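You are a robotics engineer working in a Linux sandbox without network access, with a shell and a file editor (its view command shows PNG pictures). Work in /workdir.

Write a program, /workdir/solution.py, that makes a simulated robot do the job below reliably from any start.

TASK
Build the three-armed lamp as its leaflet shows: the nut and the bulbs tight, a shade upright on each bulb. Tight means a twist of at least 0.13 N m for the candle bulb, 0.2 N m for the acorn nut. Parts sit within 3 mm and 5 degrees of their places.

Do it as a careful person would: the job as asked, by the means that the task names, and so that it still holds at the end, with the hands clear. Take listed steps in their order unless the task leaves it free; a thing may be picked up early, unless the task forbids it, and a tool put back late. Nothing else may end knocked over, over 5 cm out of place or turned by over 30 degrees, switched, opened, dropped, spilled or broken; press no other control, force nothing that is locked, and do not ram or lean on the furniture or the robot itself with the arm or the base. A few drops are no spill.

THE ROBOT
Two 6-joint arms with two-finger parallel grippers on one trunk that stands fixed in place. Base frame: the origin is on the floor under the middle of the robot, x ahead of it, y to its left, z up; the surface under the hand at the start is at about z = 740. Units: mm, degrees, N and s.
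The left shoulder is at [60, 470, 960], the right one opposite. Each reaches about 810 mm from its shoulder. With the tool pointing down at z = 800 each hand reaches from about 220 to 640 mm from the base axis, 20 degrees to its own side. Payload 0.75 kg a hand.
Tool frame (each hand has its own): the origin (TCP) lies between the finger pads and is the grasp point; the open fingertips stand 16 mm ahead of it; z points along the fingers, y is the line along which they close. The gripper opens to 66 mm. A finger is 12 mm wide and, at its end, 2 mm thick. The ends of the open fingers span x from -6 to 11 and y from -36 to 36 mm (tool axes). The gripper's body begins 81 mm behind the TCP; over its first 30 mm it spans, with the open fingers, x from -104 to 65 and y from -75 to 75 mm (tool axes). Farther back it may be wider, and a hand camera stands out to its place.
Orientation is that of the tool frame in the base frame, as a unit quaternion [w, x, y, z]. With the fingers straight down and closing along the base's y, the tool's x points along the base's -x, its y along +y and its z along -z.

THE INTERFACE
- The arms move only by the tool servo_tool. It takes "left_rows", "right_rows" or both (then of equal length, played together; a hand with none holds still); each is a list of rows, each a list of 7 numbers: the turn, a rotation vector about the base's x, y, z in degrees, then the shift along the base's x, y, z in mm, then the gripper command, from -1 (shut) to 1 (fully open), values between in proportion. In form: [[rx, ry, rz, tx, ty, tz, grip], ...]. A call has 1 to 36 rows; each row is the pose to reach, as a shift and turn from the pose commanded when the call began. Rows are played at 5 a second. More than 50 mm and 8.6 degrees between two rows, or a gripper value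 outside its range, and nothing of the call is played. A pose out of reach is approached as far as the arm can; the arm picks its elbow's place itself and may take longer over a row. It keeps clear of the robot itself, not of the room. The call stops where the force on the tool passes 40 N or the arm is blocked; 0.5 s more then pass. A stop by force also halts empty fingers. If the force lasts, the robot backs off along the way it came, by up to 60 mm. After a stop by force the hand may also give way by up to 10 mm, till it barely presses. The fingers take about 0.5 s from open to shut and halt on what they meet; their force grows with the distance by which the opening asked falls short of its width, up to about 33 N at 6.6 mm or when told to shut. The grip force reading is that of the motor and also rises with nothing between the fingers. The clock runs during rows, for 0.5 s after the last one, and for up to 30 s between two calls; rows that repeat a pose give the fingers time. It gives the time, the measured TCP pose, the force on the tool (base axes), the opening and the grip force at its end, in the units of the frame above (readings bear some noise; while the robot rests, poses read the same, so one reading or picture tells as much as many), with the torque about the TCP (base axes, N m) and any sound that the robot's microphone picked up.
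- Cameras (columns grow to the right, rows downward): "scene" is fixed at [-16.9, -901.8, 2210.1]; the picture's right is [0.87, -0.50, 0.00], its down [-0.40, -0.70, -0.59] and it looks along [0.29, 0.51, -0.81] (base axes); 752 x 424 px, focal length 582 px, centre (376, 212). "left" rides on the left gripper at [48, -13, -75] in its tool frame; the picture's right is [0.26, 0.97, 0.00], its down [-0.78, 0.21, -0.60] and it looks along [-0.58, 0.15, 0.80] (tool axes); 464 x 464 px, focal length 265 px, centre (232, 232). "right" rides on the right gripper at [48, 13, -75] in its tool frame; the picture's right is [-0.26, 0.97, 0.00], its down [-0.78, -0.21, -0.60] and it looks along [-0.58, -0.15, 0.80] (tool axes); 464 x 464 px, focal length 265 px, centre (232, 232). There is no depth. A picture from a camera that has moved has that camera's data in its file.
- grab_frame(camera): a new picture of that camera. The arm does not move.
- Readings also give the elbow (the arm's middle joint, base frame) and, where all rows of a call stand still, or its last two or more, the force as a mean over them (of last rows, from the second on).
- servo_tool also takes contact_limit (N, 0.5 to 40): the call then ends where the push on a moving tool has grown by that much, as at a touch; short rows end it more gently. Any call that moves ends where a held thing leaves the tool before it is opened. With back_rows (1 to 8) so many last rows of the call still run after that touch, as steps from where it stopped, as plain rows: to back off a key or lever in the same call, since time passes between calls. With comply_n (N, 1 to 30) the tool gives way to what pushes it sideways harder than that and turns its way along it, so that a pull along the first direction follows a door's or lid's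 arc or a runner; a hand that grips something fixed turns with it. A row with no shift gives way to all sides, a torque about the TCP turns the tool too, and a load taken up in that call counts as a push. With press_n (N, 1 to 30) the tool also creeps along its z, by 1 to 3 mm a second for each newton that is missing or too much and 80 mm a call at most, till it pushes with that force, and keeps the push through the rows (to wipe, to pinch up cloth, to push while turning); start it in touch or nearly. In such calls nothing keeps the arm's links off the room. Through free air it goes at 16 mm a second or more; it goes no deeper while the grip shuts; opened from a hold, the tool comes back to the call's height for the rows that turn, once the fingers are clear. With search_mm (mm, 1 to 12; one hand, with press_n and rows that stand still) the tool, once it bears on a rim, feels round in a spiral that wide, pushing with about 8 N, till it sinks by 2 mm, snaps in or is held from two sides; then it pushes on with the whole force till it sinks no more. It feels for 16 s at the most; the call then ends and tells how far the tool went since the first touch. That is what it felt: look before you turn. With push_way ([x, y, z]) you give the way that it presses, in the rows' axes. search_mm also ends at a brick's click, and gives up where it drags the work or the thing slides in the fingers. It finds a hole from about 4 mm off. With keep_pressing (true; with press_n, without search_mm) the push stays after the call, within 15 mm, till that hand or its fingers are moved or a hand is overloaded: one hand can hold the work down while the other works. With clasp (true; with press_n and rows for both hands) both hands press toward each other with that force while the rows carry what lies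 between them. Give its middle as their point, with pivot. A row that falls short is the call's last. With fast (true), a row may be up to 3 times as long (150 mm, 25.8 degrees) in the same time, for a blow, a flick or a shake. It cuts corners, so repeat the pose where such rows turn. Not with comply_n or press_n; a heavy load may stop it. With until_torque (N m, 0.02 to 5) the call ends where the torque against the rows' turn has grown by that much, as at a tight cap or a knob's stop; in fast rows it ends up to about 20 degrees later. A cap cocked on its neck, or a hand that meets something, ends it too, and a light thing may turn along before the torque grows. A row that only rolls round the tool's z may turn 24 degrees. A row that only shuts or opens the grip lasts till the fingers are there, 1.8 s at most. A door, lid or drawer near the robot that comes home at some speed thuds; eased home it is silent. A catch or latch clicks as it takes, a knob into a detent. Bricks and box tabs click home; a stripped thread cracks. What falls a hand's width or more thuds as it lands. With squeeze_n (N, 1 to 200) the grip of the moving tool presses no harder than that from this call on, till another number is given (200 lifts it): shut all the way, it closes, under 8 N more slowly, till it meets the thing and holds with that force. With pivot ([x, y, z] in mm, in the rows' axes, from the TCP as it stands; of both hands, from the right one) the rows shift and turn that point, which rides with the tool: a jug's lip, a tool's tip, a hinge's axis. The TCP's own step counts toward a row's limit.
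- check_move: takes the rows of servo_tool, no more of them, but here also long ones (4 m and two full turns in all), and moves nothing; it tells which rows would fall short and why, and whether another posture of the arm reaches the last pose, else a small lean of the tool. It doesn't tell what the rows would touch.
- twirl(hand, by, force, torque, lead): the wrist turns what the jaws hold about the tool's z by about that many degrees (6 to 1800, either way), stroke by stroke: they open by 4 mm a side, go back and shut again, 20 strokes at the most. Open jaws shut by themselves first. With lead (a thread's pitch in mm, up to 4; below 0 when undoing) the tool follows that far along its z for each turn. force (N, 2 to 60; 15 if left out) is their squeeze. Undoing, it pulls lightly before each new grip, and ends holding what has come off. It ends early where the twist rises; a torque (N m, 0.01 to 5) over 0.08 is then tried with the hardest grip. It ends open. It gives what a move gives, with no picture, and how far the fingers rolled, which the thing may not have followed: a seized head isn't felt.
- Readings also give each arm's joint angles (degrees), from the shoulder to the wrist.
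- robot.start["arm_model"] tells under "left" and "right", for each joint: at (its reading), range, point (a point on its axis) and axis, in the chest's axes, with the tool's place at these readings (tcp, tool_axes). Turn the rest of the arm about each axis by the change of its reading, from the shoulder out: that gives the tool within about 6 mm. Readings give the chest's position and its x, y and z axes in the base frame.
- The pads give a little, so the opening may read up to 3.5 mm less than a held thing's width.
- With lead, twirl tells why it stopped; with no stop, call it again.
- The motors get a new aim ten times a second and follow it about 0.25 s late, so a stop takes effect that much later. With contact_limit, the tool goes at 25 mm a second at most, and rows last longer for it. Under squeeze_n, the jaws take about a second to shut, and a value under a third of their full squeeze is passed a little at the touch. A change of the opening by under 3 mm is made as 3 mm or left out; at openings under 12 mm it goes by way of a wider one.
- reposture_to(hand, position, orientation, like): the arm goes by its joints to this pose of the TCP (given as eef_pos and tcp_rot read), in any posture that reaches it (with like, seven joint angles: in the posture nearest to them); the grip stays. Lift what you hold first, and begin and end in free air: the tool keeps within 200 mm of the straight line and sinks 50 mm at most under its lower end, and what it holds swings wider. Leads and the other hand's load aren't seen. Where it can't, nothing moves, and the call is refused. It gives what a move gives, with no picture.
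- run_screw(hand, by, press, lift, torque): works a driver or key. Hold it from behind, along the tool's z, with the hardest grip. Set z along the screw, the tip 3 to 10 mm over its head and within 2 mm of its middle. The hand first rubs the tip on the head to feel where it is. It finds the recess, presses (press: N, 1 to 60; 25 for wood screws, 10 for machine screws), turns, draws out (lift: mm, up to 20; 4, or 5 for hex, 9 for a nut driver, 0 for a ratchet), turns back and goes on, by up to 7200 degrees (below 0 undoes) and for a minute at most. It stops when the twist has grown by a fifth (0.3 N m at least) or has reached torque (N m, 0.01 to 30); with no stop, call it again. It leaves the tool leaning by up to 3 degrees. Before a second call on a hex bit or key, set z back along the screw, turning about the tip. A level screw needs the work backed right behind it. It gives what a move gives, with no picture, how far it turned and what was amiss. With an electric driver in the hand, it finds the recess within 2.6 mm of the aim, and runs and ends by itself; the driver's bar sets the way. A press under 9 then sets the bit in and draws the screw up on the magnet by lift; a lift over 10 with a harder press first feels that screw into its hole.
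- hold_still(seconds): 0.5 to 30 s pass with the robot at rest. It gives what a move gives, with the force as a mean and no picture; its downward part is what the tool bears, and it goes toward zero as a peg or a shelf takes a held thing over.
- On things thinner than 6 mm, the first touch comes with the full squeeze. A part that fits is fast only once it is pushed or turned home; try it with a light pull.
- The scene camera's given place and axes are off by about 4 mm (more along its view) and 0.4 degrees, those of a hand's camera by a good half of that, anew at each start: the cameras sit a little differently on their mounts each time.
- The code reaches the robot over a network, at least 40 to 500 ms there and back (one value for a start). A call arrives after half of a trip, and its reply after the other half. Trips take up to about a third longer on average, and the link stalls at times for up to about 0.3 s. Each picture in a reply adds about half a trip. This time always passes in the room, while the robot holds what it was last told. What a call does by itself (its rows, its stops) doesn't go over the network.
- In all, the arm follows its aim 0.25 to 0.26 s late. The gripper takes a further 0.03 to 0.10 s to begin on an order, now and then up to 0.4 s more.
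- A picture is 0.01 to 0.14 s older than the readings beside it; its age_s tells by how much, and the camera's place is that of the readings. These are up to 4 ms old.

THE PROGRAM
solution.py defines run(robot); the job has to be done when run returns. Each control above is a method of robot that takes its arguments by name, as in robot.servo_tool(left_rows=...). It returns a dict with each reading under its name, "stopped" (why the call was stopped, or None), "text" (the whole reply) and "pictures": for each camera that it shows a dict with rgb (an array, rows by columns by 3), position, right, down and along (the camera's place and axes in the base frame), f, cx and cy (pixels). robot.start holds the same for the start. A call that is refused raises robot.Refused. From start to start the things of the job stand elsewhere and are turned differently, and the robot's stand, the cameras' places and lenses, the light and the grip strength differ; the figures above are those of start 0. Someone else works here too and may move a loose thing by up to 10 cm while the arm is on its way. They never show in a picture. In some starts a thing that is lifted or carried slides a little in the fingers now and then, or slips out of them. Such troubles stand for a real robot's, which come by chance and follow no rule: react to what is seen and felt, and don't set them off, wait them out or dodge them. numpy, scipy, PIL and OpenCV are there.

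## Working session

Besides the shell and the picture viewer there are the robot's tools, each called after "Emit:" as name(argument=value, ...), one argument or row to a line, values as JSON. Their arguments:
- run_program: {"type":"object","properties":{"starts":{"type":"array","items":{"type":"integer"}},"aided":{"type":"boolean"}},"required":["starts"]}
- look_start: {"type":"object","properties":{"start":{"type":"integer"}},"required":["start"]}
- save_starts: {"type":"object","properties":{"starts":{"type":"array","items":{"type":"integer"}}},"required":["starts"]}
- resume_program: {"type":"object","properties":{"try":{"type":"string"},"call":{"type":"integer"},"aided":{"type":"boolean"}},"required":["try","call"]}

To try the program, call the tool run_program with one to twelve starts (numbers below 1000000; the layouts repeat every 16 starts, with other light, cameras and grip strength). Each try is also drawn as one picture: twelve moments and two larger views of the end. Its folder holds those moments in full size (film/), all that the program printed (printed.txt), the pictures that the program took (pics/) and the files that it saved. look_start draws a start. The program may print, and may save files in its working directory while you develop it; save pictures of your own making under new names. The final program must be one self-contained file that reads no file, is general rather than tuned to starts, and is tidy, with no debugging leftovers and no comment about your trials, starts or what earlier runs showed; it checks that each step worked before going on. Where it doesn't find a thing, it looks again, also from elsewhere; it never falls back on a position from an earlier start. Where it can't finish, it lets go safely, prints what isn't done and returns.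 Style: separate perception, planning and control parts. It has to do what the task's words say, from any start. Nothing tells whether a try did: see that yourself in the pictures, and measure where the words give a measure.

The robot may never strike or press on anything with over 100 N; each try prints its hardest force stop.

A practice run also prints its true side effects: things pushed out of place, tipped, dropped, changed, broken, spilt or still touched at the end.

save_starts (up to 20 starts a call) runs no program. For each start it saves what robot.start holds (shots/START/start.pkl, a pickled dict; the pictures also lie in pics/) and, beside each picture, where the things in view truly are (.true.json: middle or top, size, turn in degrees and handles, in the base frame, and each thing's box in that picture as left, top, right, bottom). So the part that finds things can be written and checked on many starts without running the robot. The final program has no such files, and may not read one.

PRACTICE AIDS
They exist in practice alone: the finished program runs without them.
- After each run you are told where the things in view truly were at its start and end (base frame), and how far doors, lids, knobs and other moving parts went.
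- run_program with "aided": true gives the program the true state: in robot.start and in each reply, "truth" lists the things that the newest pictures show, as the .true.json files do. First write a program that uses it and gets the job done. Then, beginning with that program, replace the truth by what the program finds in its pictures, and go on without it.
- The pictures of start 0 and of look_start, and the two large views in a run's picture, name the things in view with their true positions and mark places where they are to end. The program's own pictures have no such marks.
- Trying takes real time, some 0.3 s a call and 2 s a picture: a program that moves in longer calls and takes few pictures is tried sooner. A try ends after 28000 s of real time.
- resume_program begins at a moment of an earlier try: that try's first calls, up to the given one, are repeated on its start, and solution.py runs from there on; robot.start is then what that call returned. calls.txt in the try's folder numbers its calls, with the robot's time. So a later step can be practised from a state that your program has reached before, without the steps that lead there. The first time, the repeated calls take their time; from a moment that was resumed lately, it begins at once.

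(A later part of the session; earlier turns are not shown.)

```bash
cd /workdir && ls src dev runs && wc -l src/*.py
```

```text
dev:
an3.py
arm.pkl
cal4.py
cal6.py
det.py
dv.py
e3.py
e4.py
fitk2.py
fitk3.py
fix1.py
fix2.py
grip1.py
grip2.py
models0.py
survey_opt.py

runs:
002_start0
003_start4
004_start4
005_start4
005_start8
006_start0
006_start1
006_start10
006_start11
006_start12
006_start2
006_start3
006_start5
006_start6
006_start7
006_start8
006_start9

src:
a_geometry.py
b_shapes.py
c_parts.py
d_pictures.py
e_fitting.py
f_finding.py
m_control.py
  190 src/a_geometry.py
  244 src/b_shapes.py
   72 src/c_parts.py
  258 src/d_pictures.py
  111 src/e_fitting.py
  219 src/f_finding.py
  109 src/m_control.py
 1203 total
```

```bash
cd /workdir && cat src/a_geometry.py src/b_shapes.py
```

```text
"""Builds the three-armed lamp: arms, cover, nut, sleeves, bulbs and shades, in the leaflet's order.

The file runs from geometry and part models over perception, planning and control to the job.
Lengths are in mm, angles in degrees; a pose is a 4 x 4 matrix in the base frame.
"""
import itertools

import cv2
import numpy as np
from scipy import ndimage
from scipy.spatial import ConvexHull
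from scipy.spatial.transform import Rotation

# ======================================================================================
# Geometry
# ======================================================================================

X, Y, Z = np.eye(3)
TABLE_Z = 740.0
HANDS = ("left", "right")


def norm(v):
    return np.linalg.norm(v, axis=-1)


def unit(v):
    v = np.asarray(v, float)
    return v / np.maximum(norm(v), 1e-9)[..., None]


def dot(a, b):
    return np.sum(a * b, axis=-1)


def angle_between(a, b):
    return np.degrees(np.arccos(np.clip(dot(unit(a), unit(b)), -1, 1)))


def turn(vector):
    """Rotation matrices from rotation vectors."""
    vector = np.array(vector, float)
    matrices = Rotation.from_rotvec(vector.reshape(-1, 3), degrees=True).as_matrix()
    return matrices.reshape(vector.shape + (3,))


def turn_vector(R):
    vectors = Rotation.from_matrix(np.reshape(R, (-1, 3, 3))).as_rotvec(degrees=True)
    return vectors.reshape(np.shape(R)[:-1])


def about(axis, angles):
    """Rotations by these angles about one unit axis."""
    a = np.radians(angles)[..., None, None]
    cross = np.cross(np.eye(3), axis)
    return np.eye(3) + np.sin(a) * cross + (1 - np.cos(a)) * (cross @ cross)


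def turn_onto(a, b):
    """The shortest rotation that takes direction a to direction b."""
    axis = np.cross(a, b)
    if norm(axis) < 1e-9:
        axis = np.cross(a, X if abs(unit(a)[0]) < 0.9 else Y)
    return turn(unit(axis) * angle_between(a, b))


def pose(position=(0, 0, 0), R=np.eye(3)):
    position, R = np.asarray(position, float), np.asarray(R, float)
    T = np.zeros(np.broadcast_shapes(position.shape[:-1], R.shape[:-2]) + (4, 4))
    T[..., :3, :3], T[..., :3, 3], T[..., 3, 3] = R, position, 1
    return T


def pos(T):
    return T[..., :3, 3]


def rot(T):
    return T[..., :3, :3]


def axis_z(T):
    return T[..., :3, 2]


def inverse(T):
    back = np.swapaxes(rot(T), -1, -2)
    return pose(-(back @ pos(T)[..., None])[..., 0], back)


def apply(T, points):
    """Points (n x 3) moved by one pose, or by each pose of a stack."""
    return points @ np.swapaxes(rot(T), -1, -2) + pos(T)[..., None, :]


def shifted(T, shift):
    return pose(pos(T) + shift, rot(T))


def nudged(T, step):
    """T turned about its own origin by step[:3] and shifted by step[3:], in the outer axes."""
    return pose(pos(T) + step[..., 3:], turn(step[..., :3]) @ rot(T))


def difference(A, B):
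    """The step that nudges B onto A."""
    return np.concatenate([turn_vector(rot(A) @ np.swapaxes(rot(B), -1, -2)), pos(A) - pos(B)], -1)


def frame(z, y):
    """Rotations with the given z axis, and a y axis as near to the given one as may be."""
    z = unit(z)
    x = unit(np.cross(y, z))
    return np.stack([x, np.cross(z, x), np.broadcast_to(z, x.shape)], -1)


def heading(angles, rise=0.0):
    a, e = np.broadcast_arrays(np.radians(angles), np.radians(rise))
    return np.stack([np.cos(a) * np.cos(e), np.sin(a) * np.cos(e), np.sin(e)], -1)


def azimuth(v):
    return np.degrees(np.arctan2(v[..., 1], v[..., 0]))


def wrap(angles):
    return (angles + 180) % 360 - 180


def motion_jacobian(levers):
    """How points at these levers from a body's origin move with the body's step."""
    J = np.zeros((len(levers), 3, 6))
    J[:, :, :3] = np.radians(np.cross(np.eye(3)[None], levers[:, None]).transpose(0, 2, 1))
    J[:, :, 3:] = np.eye(3)
    return J


# ======================================================================================
# Kinematics
# ======================================================================================

class Kinematics:
    """One arm: its joints' geometry, and the zero offsets that part true from read angles."""

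    LIMITS = np.array([[-175, 175], [-104, 70], [2, 178], [-175, 175], [10, 126], [-175, 175.0]])
    UPPER = np.array([59.6, 0, 300.0])
    FORE = 300.0
    HAND = 199.7

    def __init__(self, hand):
        side = 1 if hand == "left" else -1
        self.shoulder = np.array([60.0, 470.0 * side, 960.0])
        self.signs = np.array([-side, 1, 1, -side, 1, -side], float)
        self.offsets = np.zeros(6)

    def links(self, joints, true=True):
        """Elbow, wrist and tool pose for joint readings."""
        a = (joints + self.offsets * true) * self.signs
        base = about(Z, a[..., 0])
        elbow = self.shoulder + base @ about(Y, a[..., 1]) @ self.UPPER
        fore = base @ about(Y, a[..., 1] + a[..., 2])
        wrist = elbow + fore[..., 2] * self.FORE
        R = fore @ about(Z, a[..., 3]) @ about(Y, a[..., 4]) @ about(Z, a[..., 5])
        return elbow, wrist, pose(wrist + R[..., 2] * self.HAND, R)

    def tool(self, joints, true=True):
        return self.links(joints, true)[2]

    def solve(self, T, true=True):
        """Joint readings for tool poses, with the wrist bent forward; NaN out of reach."""
        w = pos(T) - axis_z(T) * self.HAND - self.shoulder
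        upper = norm(self.UPPER)
        crank = np.arctan2(self.UPPER[0], self.UPPER[2])
        cosine = (dot(w, w) - upper ** 2 - self.FORE ** 2) / (2 * upper * self.FORE)
        bend = np.arccos(np.clip(cosine, -1, 1))
        lean = np.arctan2(norm(w[..., :2]), w[..., 2])
        lean = lean - np.arctan2(self.FORE * np.sin(bend), upper + self.FORE * np.cos(bend))
        arm = np.stack([azimuth(w), np.degrees(lean - crank), np.degrees(bend + crank)], -1)
        fore = about(Z, arm[..., 0]) @ about(Y, arm[..., 1] + arm[..., 2])
        M = np.swapaxes(fore, -1, -2) @ rot(T)
        wrist = np.degrees(np.stack([np.arctan2(M[..., 1, 2], M[..., 0, 2]),
                                     np.arccos(np.clip(M[..., 2, 2], -1, 1)),
                                     np.arctan2(M[..., 2, 1], -M[..., 2, 0])], -1))
        joints = wrap(np.concatenate([arm, wrist], -1) * self.signs - self.offsets * true)
        return np.where(np.abs(cosine)[..., None] > 1, np.nan, joints)

    def room(self, joints):
        """Degrees left to the nearest joint end or to a stretched elbow; negative beyond."""
        left = np.minimum(joints - self.LIMITS[:, 0], self.LIMITS[:, 1] - joints).min(-1)
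        return np.nan_to_num(np.minimum(left, (joints[..., 2] - 20) / 2), nan=-99)


# ======================================================================================
# Shapes: distances for clearance and sight lines, edges for matching with pictures
# ======================================================================================

BRASS, DARK, WHITE, RED, WOOD, CLOTH = COLOURS = range(6)


def polyline_distance(points, line):
    best = np.full(points.shape[:-1], np.inf)
    for a, b in zip(line[:-1], line[1:]):
        along = np.clip(dot(points - a, b - a) / max(dot(b - a, b - a), 1e-9), 0, 1)
        best = np.minimum(best, norm(points - a - along[..., None] * (b - a)))
    return best


def spread(a, b, gap):
    """Evenly spaced points inside the segment from a to b."""
    count = max(1, round(float(norm(b - a)) / gap))
    return a + np.outer((np.arange(count) + 0.5) / count, b - a)


class Field:
    """A function of the plane, tabulated round an outline and continued outward like a distance."""

    def __init__(self, outline, function):
        self.low, self.high = outline.min(0) - 20, outline.max(0) + 20
        self.cell = max(0.25, (self.high - self.low).max() / 500)
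        axes = [np.arange(a, b + 2 * self.cell, self.cell) for a, b in zip(self.low, self.high)]
        self.values = function(np.stack(np.meshgrid(*axes, indexing="ij"), -1)).astype(np.float32)

    def __call__(self, u, v):
        cu, cv = np.clip(u, self.low[0], self.high[0]), np.clip(v, self.low[1], self.high[1])
        i = ((cu - self.low[0]) / self.cell + 0.5).astype(np.intp)
        j = ((cv - self.low[1]) / self.cell + 0.5).astype(np.intp)
        return np.hypot(self.values[i, j], np.hypot(u - cu, v - cv)) * np.sign(self.values[i, j])


class Turned:
    """A profile of (radius, height) corners, anticlockwise, swept round a z axis.

    With `square` it is swept round a rectangle whose half sides exceed the radius by that pair.
    """

    def __init__(self, material, profile, place=pose(), square=None):
        self.material, self.place, self.square = material, place, square
        self.profile = np.array(profile, float)
        self.field = None
        sides = np.diff(self.profile, axis=0)
        self.normals = unit(np.stack([sides[:, 1], -sides[:, 0]], -1))

    def _signed_distance(self, points):
        mirrored = np.stack([np.abs(points[..., 0]), points[..., 1]], -1)
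        inside = np.zeros(points.shape[:-1], bool)
        for a, b in zip(self.profile, np.roll(self.profile, -1, 0)):
            if a[1] != b[1]:
                crossing = a[0] + (mirrored[..., 1] - a[1]) * (b[0] - a[0]) / (b[1] - a[1])
                inside ^= ((a[1] > mirrored[..., 1]) != (b[1] > mirrored[..., 1])) & (mirrored[..., 0] < crossing)
        return np.maximum(polyline_distance(mirrored, self.profile), 1e-3) * np.where(inside, -1, 1)

    def distance(self, points):
        if self.field is None:
            self.field = Field(self.profile, self._signed_distance)
        p = (points - pos(self.place)) @ rot(self.place)
        if self.square is None:
            return self.field(np.hypot(p[..., 0], p[..., 1]), p[..., 2])
        u, v = np.abs(p[..., 0]) - self.square[0], np.abs(p[..., 1]) - self.square[1]
        return self.field(np.maximum(np.maximum(u, v), 0), p[..., 2])

    def _ring(self, radius, height, gap):
        """Points round the axis, with the level outward direction at each."""
        if self.square is None:
            out = heading(np.linspace(0, 360, max(8, int(6.3 * radius / gap)), endpoint=False))
            return out * radius + Z * height, out
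        half = np.array([radius + self.square[0], radius + self.square[1], 0])
        sides = [(spread((o + np.cross(Z, o)) * half, (o - np.cross(Z, o)) * half, gap), o) for o in (X, Y, -X, -Y)]
        return (np.vstack([p for p, _ in sides]) + Z * height,
                np.vstack([np.tile(o, (len(p), 1)) for p, o in sides]))

    def surface(self, gap):
        """Points on the surface, and its normals there."""
        points, normals = [], []
        for a, b, n in zip(self.profile[:-1], self.profile[1:], self.normals):
            for radius, height in spread(a, b, gap):
                ring, out = self._ring(radius, height, gap)
                points.append(ring)
                normals.append(out * n[0] + Z * n[1])
        return apply(self.place, np.vstack(points)), np.vstack(normals) @ rot(self.place).T

    def edges(self, eye, gap):
        """Rows of point, tangent and the normals of the two faces, for the edges seen from the eye."""
        eye = (eye - pos(self.place)) @ rot(self.place)
        rows = [np.zeros((0, 4, 3))]
        closed = np.allclose(self.profile[0], self.profile[-1])
        for k in range(0 if closed else 1, len(self.profile) - 1):
            before, after = self.normals[k - 1], self.normals[k]
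            ring, out = self._ring(*self.profile[k], gap)
            n1, n2 = out * before[0] + Z * before[1], out * after[0] + Z * after[1]
            shown = (dot(before, after) < 0.85) | (dot(eye - ring, n1) * dot(eye - ring, n2) < 0)
            rows.append(np.stack([ring, np.cross(Z, out), n1, n2], 1)[shown])
        for a, b, n in zip(self.profile[:-1], self.profile[1:], self.normals):
            if n[0] > 0.05:
                rows += self._lengthwise_edges(a, b, n, eye, gap)
        rows = np.vstack(rows) @ rot(self.place).T
        rows[:, 0] += pos(self.place)
        return rows

    def _lengthwise_edges(self, a, b, n, eye, gap):
        if self.square is None:
            cosine = (dot(a, n) - eye[2] * n[1]) / max(norm(eye[:2]) * n[0], 1e-9)
            if abs(cosine) >= 0.98:
                return []
            outs = heading(azimuth(eye) + np.degrees(np.arccos(cosine)) * np.array([1, -1]))
            lines = [(o * a[0], o * b[0], o, o) for o in outs]
        else:
            extra = np.array([*self.square, 0])
            lines = [((o + t) * (a[0] + extra), (o + t) * (b[0] + extra), o, t) for o in (X, -X) for t in (Y, -Y)]
        rows = []
        for start, end, o1, o2 in lines:
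            start, end = start + Z * a[1], end + Z * b[1]
            rest = [unit(end - start), o1 * n[0] + Z * n[1], o2 * n[0] + Z * n[1]]
            rows.append(np.array([[point, *rest] for point in spread(start, end, gap)]))
        return rows


class Tube:
    """A round tube along a line of (x, z) points."""

    def __init__(self, material, line, radius):
        self.material, self.line, self.radius = material, np.array(line, float), radius
        self.field = None

    def distance(self, points):
        if self.field is None:
            self.field = Field(self.line, lambda p: np.maximum(polyline_distance(p, self.line), 1e-3))
        return np.hypot(self.field(points[..., 0], points[..., 2]), points[..., 1]) - self.radius

    def _core(self, gap):
        line = np.insert(self.line, 1, 0, axis=1)
        pieces = [(spread(a, b, gap), unit(b - a)) for a, b in zip(line[:-1], line[1:])]
        return np.vstack([p for p, _ in pieces]), np.vstack([np.tile(t, (len(p), 1)) for p, t in pieces])

    def surface(self, gap):
        core, along = self._core(gap)
        normals = np.vstack([np.cross(along, Y) * c + Y * s for c, s, _ in heading(np.arange(0, 360, 60))])
        core = np.vstack([np.tile(core, (6, 1)), np.insert(self.line[[0, -1]], 1, 0, axis=1)])
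        normals = np.vstack([normals, -along[0], along[-1]])
        return core + normals * self.radius, normals

    def edges(self, eye, gap):
        core, along = self._core(gap)
        side = unit(np.cross(along, eye - core))
        return np.vstack([np.stack([core + s * self.radius, along, s, s], 1) for s in (side, -side)])


class Hull:
    """The convex hull of some corners."""

    def __init__(self, material, corners):
        self.material, self.hull = material, ConvexHull(np.array(corners, float))
        self.planes = np.unique(self.hull.equations.round(6), axis=0)

    def distance(self, points):
        return (points @ self.planes[:, :3].T + self.planes[:, 3]).max(-1)

    def surface(self, gap):
        points, normals = [], []
        for corners, plane in zip(self.hull.points[self.hull.simplices], self.hull.equations):
            n = int(norm(corners - np.roll(corners, 1, 0)).max() / gap) + 1
            points.append(np.array([(i, j, n - i - j) for i in range(n + 1) for j in range(n + 1 - i)]) @ corners / n)
            normals.append(np.tile(plane[:3], (len(points[-1]), 1)))
        return np.vstack(points), np.vstack(normals)


def box(material, xs, ys, zs):
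    return Hull(material, list(itertools.product(xs, ys, zs)))


def thinned(points, gap):
    """Indices of points, taken farthest first, such that no point is farther than `gap` from them."""
    chosen, distances = [], norm(points - points.mean(0)) + 1e3
    while distances.max() > gap:
        chosen.append(distances.argmax())
        distances = np.minimum(distances, norm(points - points[chosen[-1]]))
    return np.array(chosen)


def block(material, low, high, place=pose()):
    low, high = np.array(low, float), np.array(high, float)
    half = (high - low) / 2
    r = min(half[:2])
    profile = [(0, -half[2]), (r, -half[2]), (r, half[2]), (0, half[2])]
    return Turned(material, profile, place @ pose((low + high) / 2), square=(half[0] - r, half[1] - r))


class Shape:
    """A rigid thing made of pieces. `round_` says that a turn about its z axis changes nothing."""

    def __init__(self, name, pieces, round_=False, gap=7.0):
        self.name, self.pieces, self.round = name, pieces, round_
        samples = [piece.surface(gap / 2) for piece in pieces]
        self.points = np.vstack([p for p, _ in samples])
        self.normals = np.vstack([n for _, n in samples])
        self.materials = np.concatenate([np.full(len(p), piece.material) for (p, _), piece in zip(samples, pieces)])
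        self.middle = (self.points.min(0) + self.points.max(0)) / 2
        self.radius = norm(self.points - self.middle).max() + 2
        outer = np.nonzero(self.distance(self.points + self.normals) > 0)[0]
        kept = outer[thinned(self.points[outer], gap)]
        self.points, self.normals, self.materials = self.points[kept], self.normals[kept], self.materials[kept]

    def distance(self, points):
        return np.minimum.reduce([piece.distance(points) for piece in self.pieces])

    def edges(self, eye, gap):
        """Points, tangents, outward directions, whether each lies on an outline, and materials."""
        parts = [piece.edges(eye, gap) for piece in self.pieces]
        materials = np.concatenate([np.full(len(rows), piece.material) for rows, piece in zip(parts, self.pieces)])
        point, tangent, n1, n2 = np.vstack(parts).transpose(1, 0, 2)
        sight = unit(eye - point)
        facing = np.stack([dot(sight, n1), dot(sight, n2)])
        shown = facing.max(0) > -0.12
        outline = facing.min(0) < 0.08
        return point[shown], tangent[shown], unit(n1 + n2)[shown], outline[shown], materials[shown]


class Thing:
    """A shape at a pose."""

    def __init__(self, shape, T):
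        self.shape, self.T = shape, T

    @property
    def middle(self):
        return apply(self.T, self.shape.middle[None])[0]

    def distance(self, points, within):
        """Distances of points from the thing, cut off at `within`."""
        result = np.full(points.shape[:-1], float(within))
        offset = points - self.middle
        near = np.einsum("...i,...i", offset, offset) < (self.shape.radius + within) ** 2
        if near.any():
            result[near] = np.minimum(within, self.shape.distance((points[near] - pos(self.T)) @ rot(self.T)))
        return result
```

```bash
cd /workdir && cat src/c_parts.py src/d_pictures.py
```

```text
# ======================================================================================
# The lamp's parts, the fixtures on the table, and the robot's own shape
# ======================================================================================

SOCKETS = pose(R=about(Z, [0, 120, 240])) @ pose([20, 0, 94.7])
HOLDER = pose([90, 0, 8.1])

COLUMN = Shape("column", [
    Turned(BRASS, [(0, 0), (69.5, 0), (69.5, 6.7), (45.8, 12), (24.9, 17.5), (19, 22), (11.15, 34.2), (16.1, 46.5),
                   (15.6, 50.4), (11, 58.9), (30.9, 67.8), (30.9, 70.75), (10.95, 70.75), (10.95, 94.7), (3.9, 94.7),
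                   (3.9, 132), (0, 132)]),
    *(Turned(BRASS, [(0, -24), (9.04, -24), (9.04, 0), (6.26, 0), (5.3, -2), (5.3, -22), (0, -22)], socket, (0, 0))
      for socket in SOCKETS)])

ARM = Shape("arm", [
    Turned(BRASS, [(0, -20.4), (4.3, -20.4), (5.05, -19.5), (5.05, 0), (0, 0)], square=(0, 0)),
    block(BRASS, [-6.55, -6.56, 0], [15.5, 6.56, 13.7]),
    Tube(BRASS, [(15.5, 6.9), (28.2, 6.9), (35.4, 2.2), (43.2, -18.8), (51.8, -26.5), (81.2, -26.7), (90.2, -16.5),
                 (90, 1.7)], 4.23),
    Turned(BRASS, [(0, -6.4), (5, -6.4), (23, -2.5), (23, 0), (0, 0)], HOLDER),
    Turned(DARK, [(0, 0), (10.34, 0), (10.34, 48), (7.2, 48), (7.2, 30), (0, 30)], HOLDER)], gap=5.0)

COVER = Shape("cover", [
    Turned(BRASS, [(4.46, 0), (25.8, 0), (25.8, 9.1), (17.5, 12.5), (6.2, 15.9), (4.46, 15.9), (4.46, 0)])], True, 5.0)

NUT = Shape("nut", [
    Turned(BRASS, [(0, 14), (4.33, 14), (4.33, 0), (10.6, 0), (12.3, 4), (12.2, 17.9), (8.4, 27), (1.75, 35.85),
                   (0, 35.85)])], True, 4.0)

SLEEVE = Shape("sleeve", [Turned(WHITE, [(10.73, 0), (14, 0), (14, 47.8), (10.73, 47.8), (10.73, 0)])], True, 5.0)

BULB = Shape("bulb", [
    Turned(WHITE, [(0, 0), (3.6, 0), (6.7, 3), (6.7, 16.7), (10.9, 22), (15.6, 31), (17.67, 42), (16.66, 53),
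                   (12.7, 68), (6.5, 82), (2.8, 87.7), (0, 89)])], True, 5.0)

SHADE = Shape("shade", [
    Turned(RED, [(48, 3.5), (51, 3.5), (29, 71.5), (26, 71.5)]),
    Turned(WOOD, [(48.5, 0), (51.7, 0), (51.7, 3.5), (48.5, 3.5)]),
    Turned(WOOD, [(25.3, 71.5), (29, 71.5), (29, 75), (25.3, 75)])], True, 8.0)

HOLDER_ON_PAN = Shape("holder", [Turned(piece.material, piece.profile) for piece in ARM.pieces[3:]], True, 5.0)

ARM_RACK = Shape("arm rack", [
    block(WOOD, [-72, -99.6, 0], [71.5, 99.6, 15]), block(WOOD, [-61.8, -99.6, 15], [-34.2, 99.6, 29.4]),
    *(Turned(WOOD, [(0, 29.4), (14.1, 29.4), (14.1, 53.6), (5.5, 53.6), (5.5, 32), (0, 32)], pose([-48, y, 0]), (0, 0))
      for y in (-66, 0, 66))], gap=12.0)

BULB_RACK = Shape("bulb rack", [block(WOOD, [-94.7, -30, 0], [94.7, 30, 21.5])], gap=10.0)

SLEEVE_BOARD = Shape("sleeve board", [
    block(WOOD, [-84.5, -25, 0], [84.5, 25, 11]),
    *(Turned(WOOD, [(0, 11), (8.1, 11), (8.1, 25.6), (0, 25.6)], pose([x, 0, 0])) for x in (-58, 0, 58))], gap=10.0)

LEAFLET = Shape("leaflet", [
    block(WHITE, [0, -209.5, 0], [3, 209.5, 297], pose([0, 0, 3.6], about(Y, 30))),
    block(WHITE, [0, -209.5, 0], [220, 209.5, 3])], gap=25.0)

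FINGER_CORNERS = np.array([(x, y, z) for z, xs, ys in [(16, (-2.5, 8.5), (0, 2.5)), (-47, (-22, 29), (0, 17)),
                                                      (-68, (-20, 25), (0, 22))] for x in xs for y in ys], float)
FINGERS = [Shape("finger", [Hull(DARK, FINGER_CORNERS * [1, side, 1])], gap=7.0) for side in (1, -1)]
PALM = Shape("palm", [
    box(DARK, (-22, 26), (-75, 75), (-68, -128)), box(DARK, (-32, 26), (-28, 28), (-128, -200)),
    box(DARK, (-110, -60), (-22, 22), (-92, -140)), box(DARK, (-70, -22), (-14, 14), (-110, -152)),
    box(DARK, (26, 66), (-27, 27), (-73, -108))], gap=13.0)
LINK = Shape("link", [Tube(DARK, [(0, 0), (0, 300)], 36)], gap=30.0)
TRUNK = Shape("trunk", [box(DARK, (-200, 180), (-620, 620), (500, 832))], gap=200.0)


def fingers(tool, opening):
    return [Thing(shape, tool @ pose(Y * side * opening / 2)) for shape, side in zip(FINGERS, (1, -1))]


# ======================================================================================
# Perception: pictures, and where they were taken from
# ======================================================================================

def blur(image, sigma):
    return cv2.GaussianBlur(image, (0, 0), sigma)


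def sample(image, uv):
    uv = uv.astype(np.float32)
    flat = uv.reshape(-1, uv.shape[-2], 2)
    values = cv2.remap(image, flat[..., 0], flat[..., 1], cv2.INTER_LINEAR, borderMode=cv2.BORDER_REPLICATE)
    return values.reshape(uv.shape[:-1] + image.shape[2:])


def flattened(image, H, shape):
    return cv2.warpPerspective(image, H, shape[::-1], flags=cv2.INTER_LINEAR | cv2.WARP_INVERSE_MAP)


def ramp(values, zero, one):
    return np.clip((values - zero) / (one - zero), 0, 1)


def log_colour(rgb, sigma):
    """Log blue and red against green, and log green."""
    logs = np.log(blur(rgb.astype(np.float32), sigma) + 4)
    return logs[..., 2] - logs[..., 1], logs[..., 0] - logs[..., 1], logs[..., 1]


class Camera:
    """A hand camera: its seat on the tool, and the table's colour as it sees it."""

    def __init__(self, hand, kinematics):
        side = 1 if hand == "left" else -1
        axes = frame([-0.5755, 0.1542 * side, 0.8032], [-0.7758, 0.2079 * side, -0.5958])
        self.hand, self.kinematics = hand, kinematics
        self.nominal = pose([47.6, -12.7 * side, -75.3], axes)
        self.mount = self.nominal.copy()
        self.colours = []

    def place(self, joints):
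        return self.kinematics.tool(joints) @ self.mount

    def table_colour(self, rgb):
        blue, red, light = log_colour(rgb[::3, ::3], 0.7)
        table = (blue > 0.1) & (blue > red) & (light > 3.9)
        if table.mean() > 0.15 or table.any() and not self.colours:
            self.colours.append([np.median(channel[table]) for channel in (blue, red, light)])
        return np.median(self.colours, 0)


class Picture:
    """A hand camera's picture with its pose, its colour classes and what the own fingers hide."""

    def __init__(self, camera, data, joints, opening):
        self.camera, self.rgb, self.opening = camera, data["rgb"], opening
        self.focal, self.centre = data["f"], np.array([data["cx"], data["cy"]]) - 0.5
        self.size = np.array(self.rgb.shape[1::-1])
        told = pose(data["position"], frame(data["along"], data["down"]))
        self.joints = camera.kinematics.solve(told @ inverse(camera.nominal), true=False)
        if np.isnan(self.joints).any():
            self.joints = joints
        self.T = camera.place(self.joints)
        self.colour = blur(self.rgb.astype(np.float32), 0.6)
        self.classes = self._classify(camera.table_colour(self.rgb))
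        self.fingers = self._finger_mask()

    @property
    def tool(self):
        return self.T @ inverse(self.camera.mount)

    def _classify(self, table):
        blue, red, light = (channel - level for channel, level in zip(log_colour(self.rgb, 0.8), table))
        plain = ramp(blue, -0.10, -0.16) * ramp(red, 0.22, 0.14)
        classes = np.zeros(self.rgb.shape[:2] + (6,), np.float32)
        classes[..., BRASS] = ramp(blue, -0.42, -0.62) * ramp(red, 0.75, 0.55)
        classes[..., DARK] = plain * ramp(blue, -0.42, -0.32) * ramp(light, -0.25, -0.55)
        classes[..., WHITE] = plain * ramp(blue, -0.50, -0.40) * ramp(light, -0.5, -0.1) * ramp(red, 0.09, 0.04)
        classes[..., RED] = ramp(red, 0.25, 0.45) * ramp(blue, -0.55, -0.35)
        classes[..., WOOD] = ramp(blue, -0.24, -0.34) * ramp(blue, -0.66, -0.52) * ramp(red, 0.25, 0.17)
        classes[..., CLOTH] = ramp(blue, -0.17, -0.10) * ramp(red, 0.16, 0.08) * ramp(light, -1.4, -1.0)
        return classes

    def _finger_mask(self):
        mask = np.zeros(self.rgb.shape[:2], np.uint8)
        for finger in fingers(pose(), self.opening):
            local = apply(inverse(self.camera.mount) @ finger.T, finger.shape.pieces[0].hull.points)
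            uv = local[:, :2] / np.maximum(local[:, 2:], 4) * self.focal + self.centre
            cv2.fillConvexPoly(mask, cv2.convexHull(np.round(uv).astype(np.int32)), 1)
        return cv2.dilate(mask, np.ones((9, 9), np.uint8)) > 0

    def project(self, points):
        """Pixels and depths."""
        local = (points - pos(self.T)) @ rot(self.T)
        return local[..., :2] / np.maximum(local[..., 2:], 1) * self.focal + self.centre, local[..., 2]

    def sees(self, points, margin=3):
        """Pixels of the points, and whether they are in the picture and clear of the fingers."""
        uv, depth = self.project(points)
        inside = (depth > 15) & (uv > margin).all(-1) & (uv < self.size - 1 - margin).all(-1)
        pixels = np.clip(uv + 0.5, 0, self.size - 1).astype(np.intp)
        return pixels, inside & ~self.fingers[pixels[..., 1], pixels[..., 0]]

    def plan_view(self, corner, cell, shape):
        """The map from the cells of a level grid (rows along x) to pixels, and the cells' depths."""
        lens = np.array([[self.focal, 0, self.centre[0]], [0, self.focal, self.centre[1]], [0, 0, 1]])
        H = lens @ rot(self.T).T @ np.column_stack([Y * cell, X * cell, corner - pos(self.T)])
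        return H, (H[2, 0] * np.arange(shape[1]) + H[2, 1] * np.arange(shape[0])[:, None] + H[2, 2]).astype(np.float32)

    def rays(self, uv):
        return np.concatenate([(uv - self.centre) / self.focal, np.ones(uv.shape[:-1] + (1,))], -1) @ rot(self.T).T

    def on_level(self, uv, height=TABLE_Z):
        rays = self.rays(uv)
        return pos(self.T) + rays * ((height - self.T[2, 3]) / rays[..., 2:])


class Grain:
    """The table's colour grain seen from straight above; it ties pictures to each other."""

    CORNER = np.array([150.0, -780.0])
    EXTENT = np.array([870.0, 1560.0])

    def __init__(self, cell, values, weights):
        self.cell, self.values, self.weights = cell, values, weights

    @classmethod
    def of(cls, picture, cell):
        shape = tuple((cls.EXTENT / cell).astype(int))
        H, depth = picture.plan_view(np.append(cls.CORNER, TABLE_Z), cell, shape)
        table = (picture.classes[..., CLOTH] > 0.5) & (picture.colour[..., 2] < 250) & (picture.colour[..., 1] > 35)
        table = cv2.erode(cv2.morphologyEx(table.astype(np.uint8), cv2.MORPH_CLOSE, np.ones((3, 3))), np.ones((9, 9)))
        footprint = np.maximum(depth ** 2 / np.float32(picture.focal * (picture.T[2, 3] - TABLE_Z)), 0.8)
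        mask = ((flattened(table.astype(np.float32), H, shape) > 0.99) & (depth > 10) & (footprint < 3.4)).astype(np.float32)
        tint = flattened(log_colour(picture.rgb, 0.9)[0], H, shape) * mask
        fine, coarse = (blur(tint, s) / (blur(mask, s) + 1e-4) for s in (1.0, 4.7))
        return cls(cell, (fine - coarse) * mask, mask / footprint ** 2)

    @classmethod
    def merged(cls, grains):
        weights = sum(g.weights for g in grains)
        return cls(grains[0].cell, sum(g.values * g.weights for g in grains) / (weights + 1e-6), weights)

    def matches(self, other, reach, half=13, step=17):
        """Pairs of table points, here and in the other grain, that look alike."""
        both = ((self.weights > 0) & (other.weights > 0)).astype(np.float32)
        if both[::8, ::8].sum() < 20:
            return np.zeros((0, 2, 3))
        r = int(np.ceil(reach / self.cell))
        wide = np.pad(other.values, r + half)
        filled = cv2.boxFilter(both, -1, (2 * half + 1,) * 2, borderType=cv2.BORDER_CONSTANT)
        pairs = []
        for i, j in np.argwhere(filled[half:-half:step, half:-half:step] > 0.72) * step + half:
            patch = self.values[i - half:i + half + 1, j - half:j + half + 1]
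            C = cv2.matchTemplate(wide[i:i + 2 * (r + half) + 1, j:j + 2 * (r + half) + 1], patch, cv2.TM_CCORR_NORMED)
            a, b = np.unravel_index(C.argmax(), C.shape)
            if C[a, b] < 0.6 or min(a, b) == 0 or max(a, b) == 2 * r:
                continue
            N = C[a - 1:a + 2, b - 1:b + 2].astype(float)
            skew = (N[0, 2] + N[2, 0] - N[0, 0] - N[2, 2]) / 4
            curve = np.array([[2 * N[1, 1] - N[0, 1] - N[2, 1], skew], [skew, 2 * N[1, 1] - N[1, 0] - N[1, 2]]])
            if np.linalg.eigvalsh(curve)[0] > 0.004:
                peak = np.linalg.solve(curve, [(N[2, 1] - N[0, 1]) / 2, (N[1, 2] - N[1, 0]) / 2])
                pairs.append([[i, j], np.array([i + a - r, j + b - r]) + peak])
        flat = np.reshape(pairs, (-1, 2, 2)) * self.cell + self.CORNER
        return np.concatenate([flat, np.full(flat.shape[:2] + (1,), TABLE_Z)], -1)


def ground_jacobian(picture, points):
    """How the table points under fixed pixels move with the camera's step."""
    levers = points - pos(picture.T)
    J = motion_jacobian(levers)
    return J[:, :2] - (levers[:, :2] / levers[:, 2:])[:, :, None] * J[:, 2:]


class Calibration:
    """Finds the joints' zero offsets and the cameras' seats from pictures that share table grain."""

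    PRIOR = np.array([1.0, 1.0, 1.0, 2.5, 4.0, 3.0, 0.3, 0.3, 0.3, 1.8, 1.8, 1.8])
    PLAY = np.array([0.07, 0.07, 0.07, 0.35, 0.35, 0.35])

    def __init__(self, cameras):
        self.cameras = cameras
        self.values = np.zeros((2, 12))
        self.grain = None

    def _adopt(self):
        for hand, values in zip(HANDS, self.values):
            camera = self.cameras[hand]
            camera.kinematics.offsets = values[:6].copy()
            camera.mount = nudged(camera.nominal, values[6:])

    def _prediction(self, picture):
        """The camera's pose by the joints, and how it changes with that hand's twelve values."""
        camera, steps = picture.camera, np.eye(6) * 0.01
        T = camera.place(picture.joints)
        varied = [camera.place(picture.joints + steps), camera.kinematics.tool(picture.joints) @ nudged(camera.mount, steps)]
        return T, difference(np.concatenate(varied), T).T / 0.01

    def _adjust(self, pictures, links, noise):
        count = 24 + 6 * len(pictures)
        for round_ in range(9):
            H, g = np.zeros((count, count)), np.zeros(count)
            H[:24, :24] = np.diag(np.tile(self.PRIOR, 2) ** -2.0)
            g[:24] = H[:24, :24] @ self.values.ravel()

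            def add(columns, J, residuals, weights):
                H[np.ix_(columns, columns)] += J.T @ (J * weights[:, None])
                g[columns] += J.T @ (residuals * weights)

            own = [24 + 6 * k + np.arange(6) for k in range(len(pictures))]
            for picture, columns in zip(pictures, own):
                T, J = self._prediction(picture)
                gap = difference(picture.T, T)
                shared = 12 * HANDS.index(picture.camera.hand) + np.arange(12)
                add(np.r_[columns, shared], np.hstack([np.eye(6), -J]), gap, 1 / (self.PLAY ** 2 + gap ** 2 / 6))
            scale = noise * max(1, 8 * 0.55 ** round_)
            for i, j, uv_i, uv_j in links:
                a, b = pictures[i].on_level(uv_i), pictures[j].on_level(uv_j)
                J = np.concatenate([ground_jacobian(pictures[i], (a + b) / 2), -ground_jacobian(pictures[j], (a + b) / 2)], 2)
                weights = 0.5 / (scale ** 2 + norm(a - b) ** 2)
                add(np.r_[own[i], own[j]], J.reshape(-1, 12), (a - b)[:, :2].ravel(), np.repeat(weights, 2))
            step = -np.linalg.solve(H, g)
            self.values += step[:24].reshape(2, 12)
            self._adopt()
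            for picture, columns in zip(pictures, own):
                picture.T = nudged(picture.T, step[columns])
        self.doubt = np.sqrt(np.diag(np.linalg.inv(H))[:24]).reshape(2, 12)

    def solve(self, pictures):
        passes = [(2.6, 65, 4.0), (1.5, 22, 1.5)] * (self.grain is None) + [(1.5, 6, 0.7), (1.5, 4, 0.6)]
        for cell, reach, noise in passes:
            grains = [Grain.of(picture, cell) for picture in pictures]
            links = []
            for i, j in itertools.combinations(range(len(pictures)), 2):
                pairs = grains[i].matches(grains[j], reach)
                if len(pairs) >= 3:
                    links.append((i, j, pictures[i].project(pairs[:, 0])[0], pictures[j].project(pairs[:, 1])[0]))
            self._adjust(pictures, links, noise)
        self.grain = Grain.merged([Grain.of(picture, 1.5) for picture in pictures])

    def register(self, picture):
        """Refine a picture's pose against the table's grain; returns how many patches agree."""
        pairs = Grain.of(picture, 1.5).matches(self.grain, 7)
        if len(pairs) < 5:
            return 0
        uv, told = picture.project(pairs[:, 0])[0], picture.T
        for scale in (3, 1.5, 0.8, 0.6, 0.6):
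            gaps = (picture.on_level(uv) - pairs[:, 1])[:, :2]
            J = ground_jacobian(picture, pairs[:, 1]).reshape(-1, 6)
            weights = np.repeat(1 / (scale ** 2 + norm(gaps) ** 2), 2)
            drift = difference(picture.T, told)
            prior = 1 / (2 * self.PLAY ** 2 + drift ** 2 / 6)
            H = J.T @ (J * weights[:, None]) + np.diag(prior)
            picture.T = nudged(picture.T, -np.linalg.solve(H, J.T @ (gaps.ravel() * weights) + prior * drift))
        return int((norm(gaps) < 1.2).sum())
```

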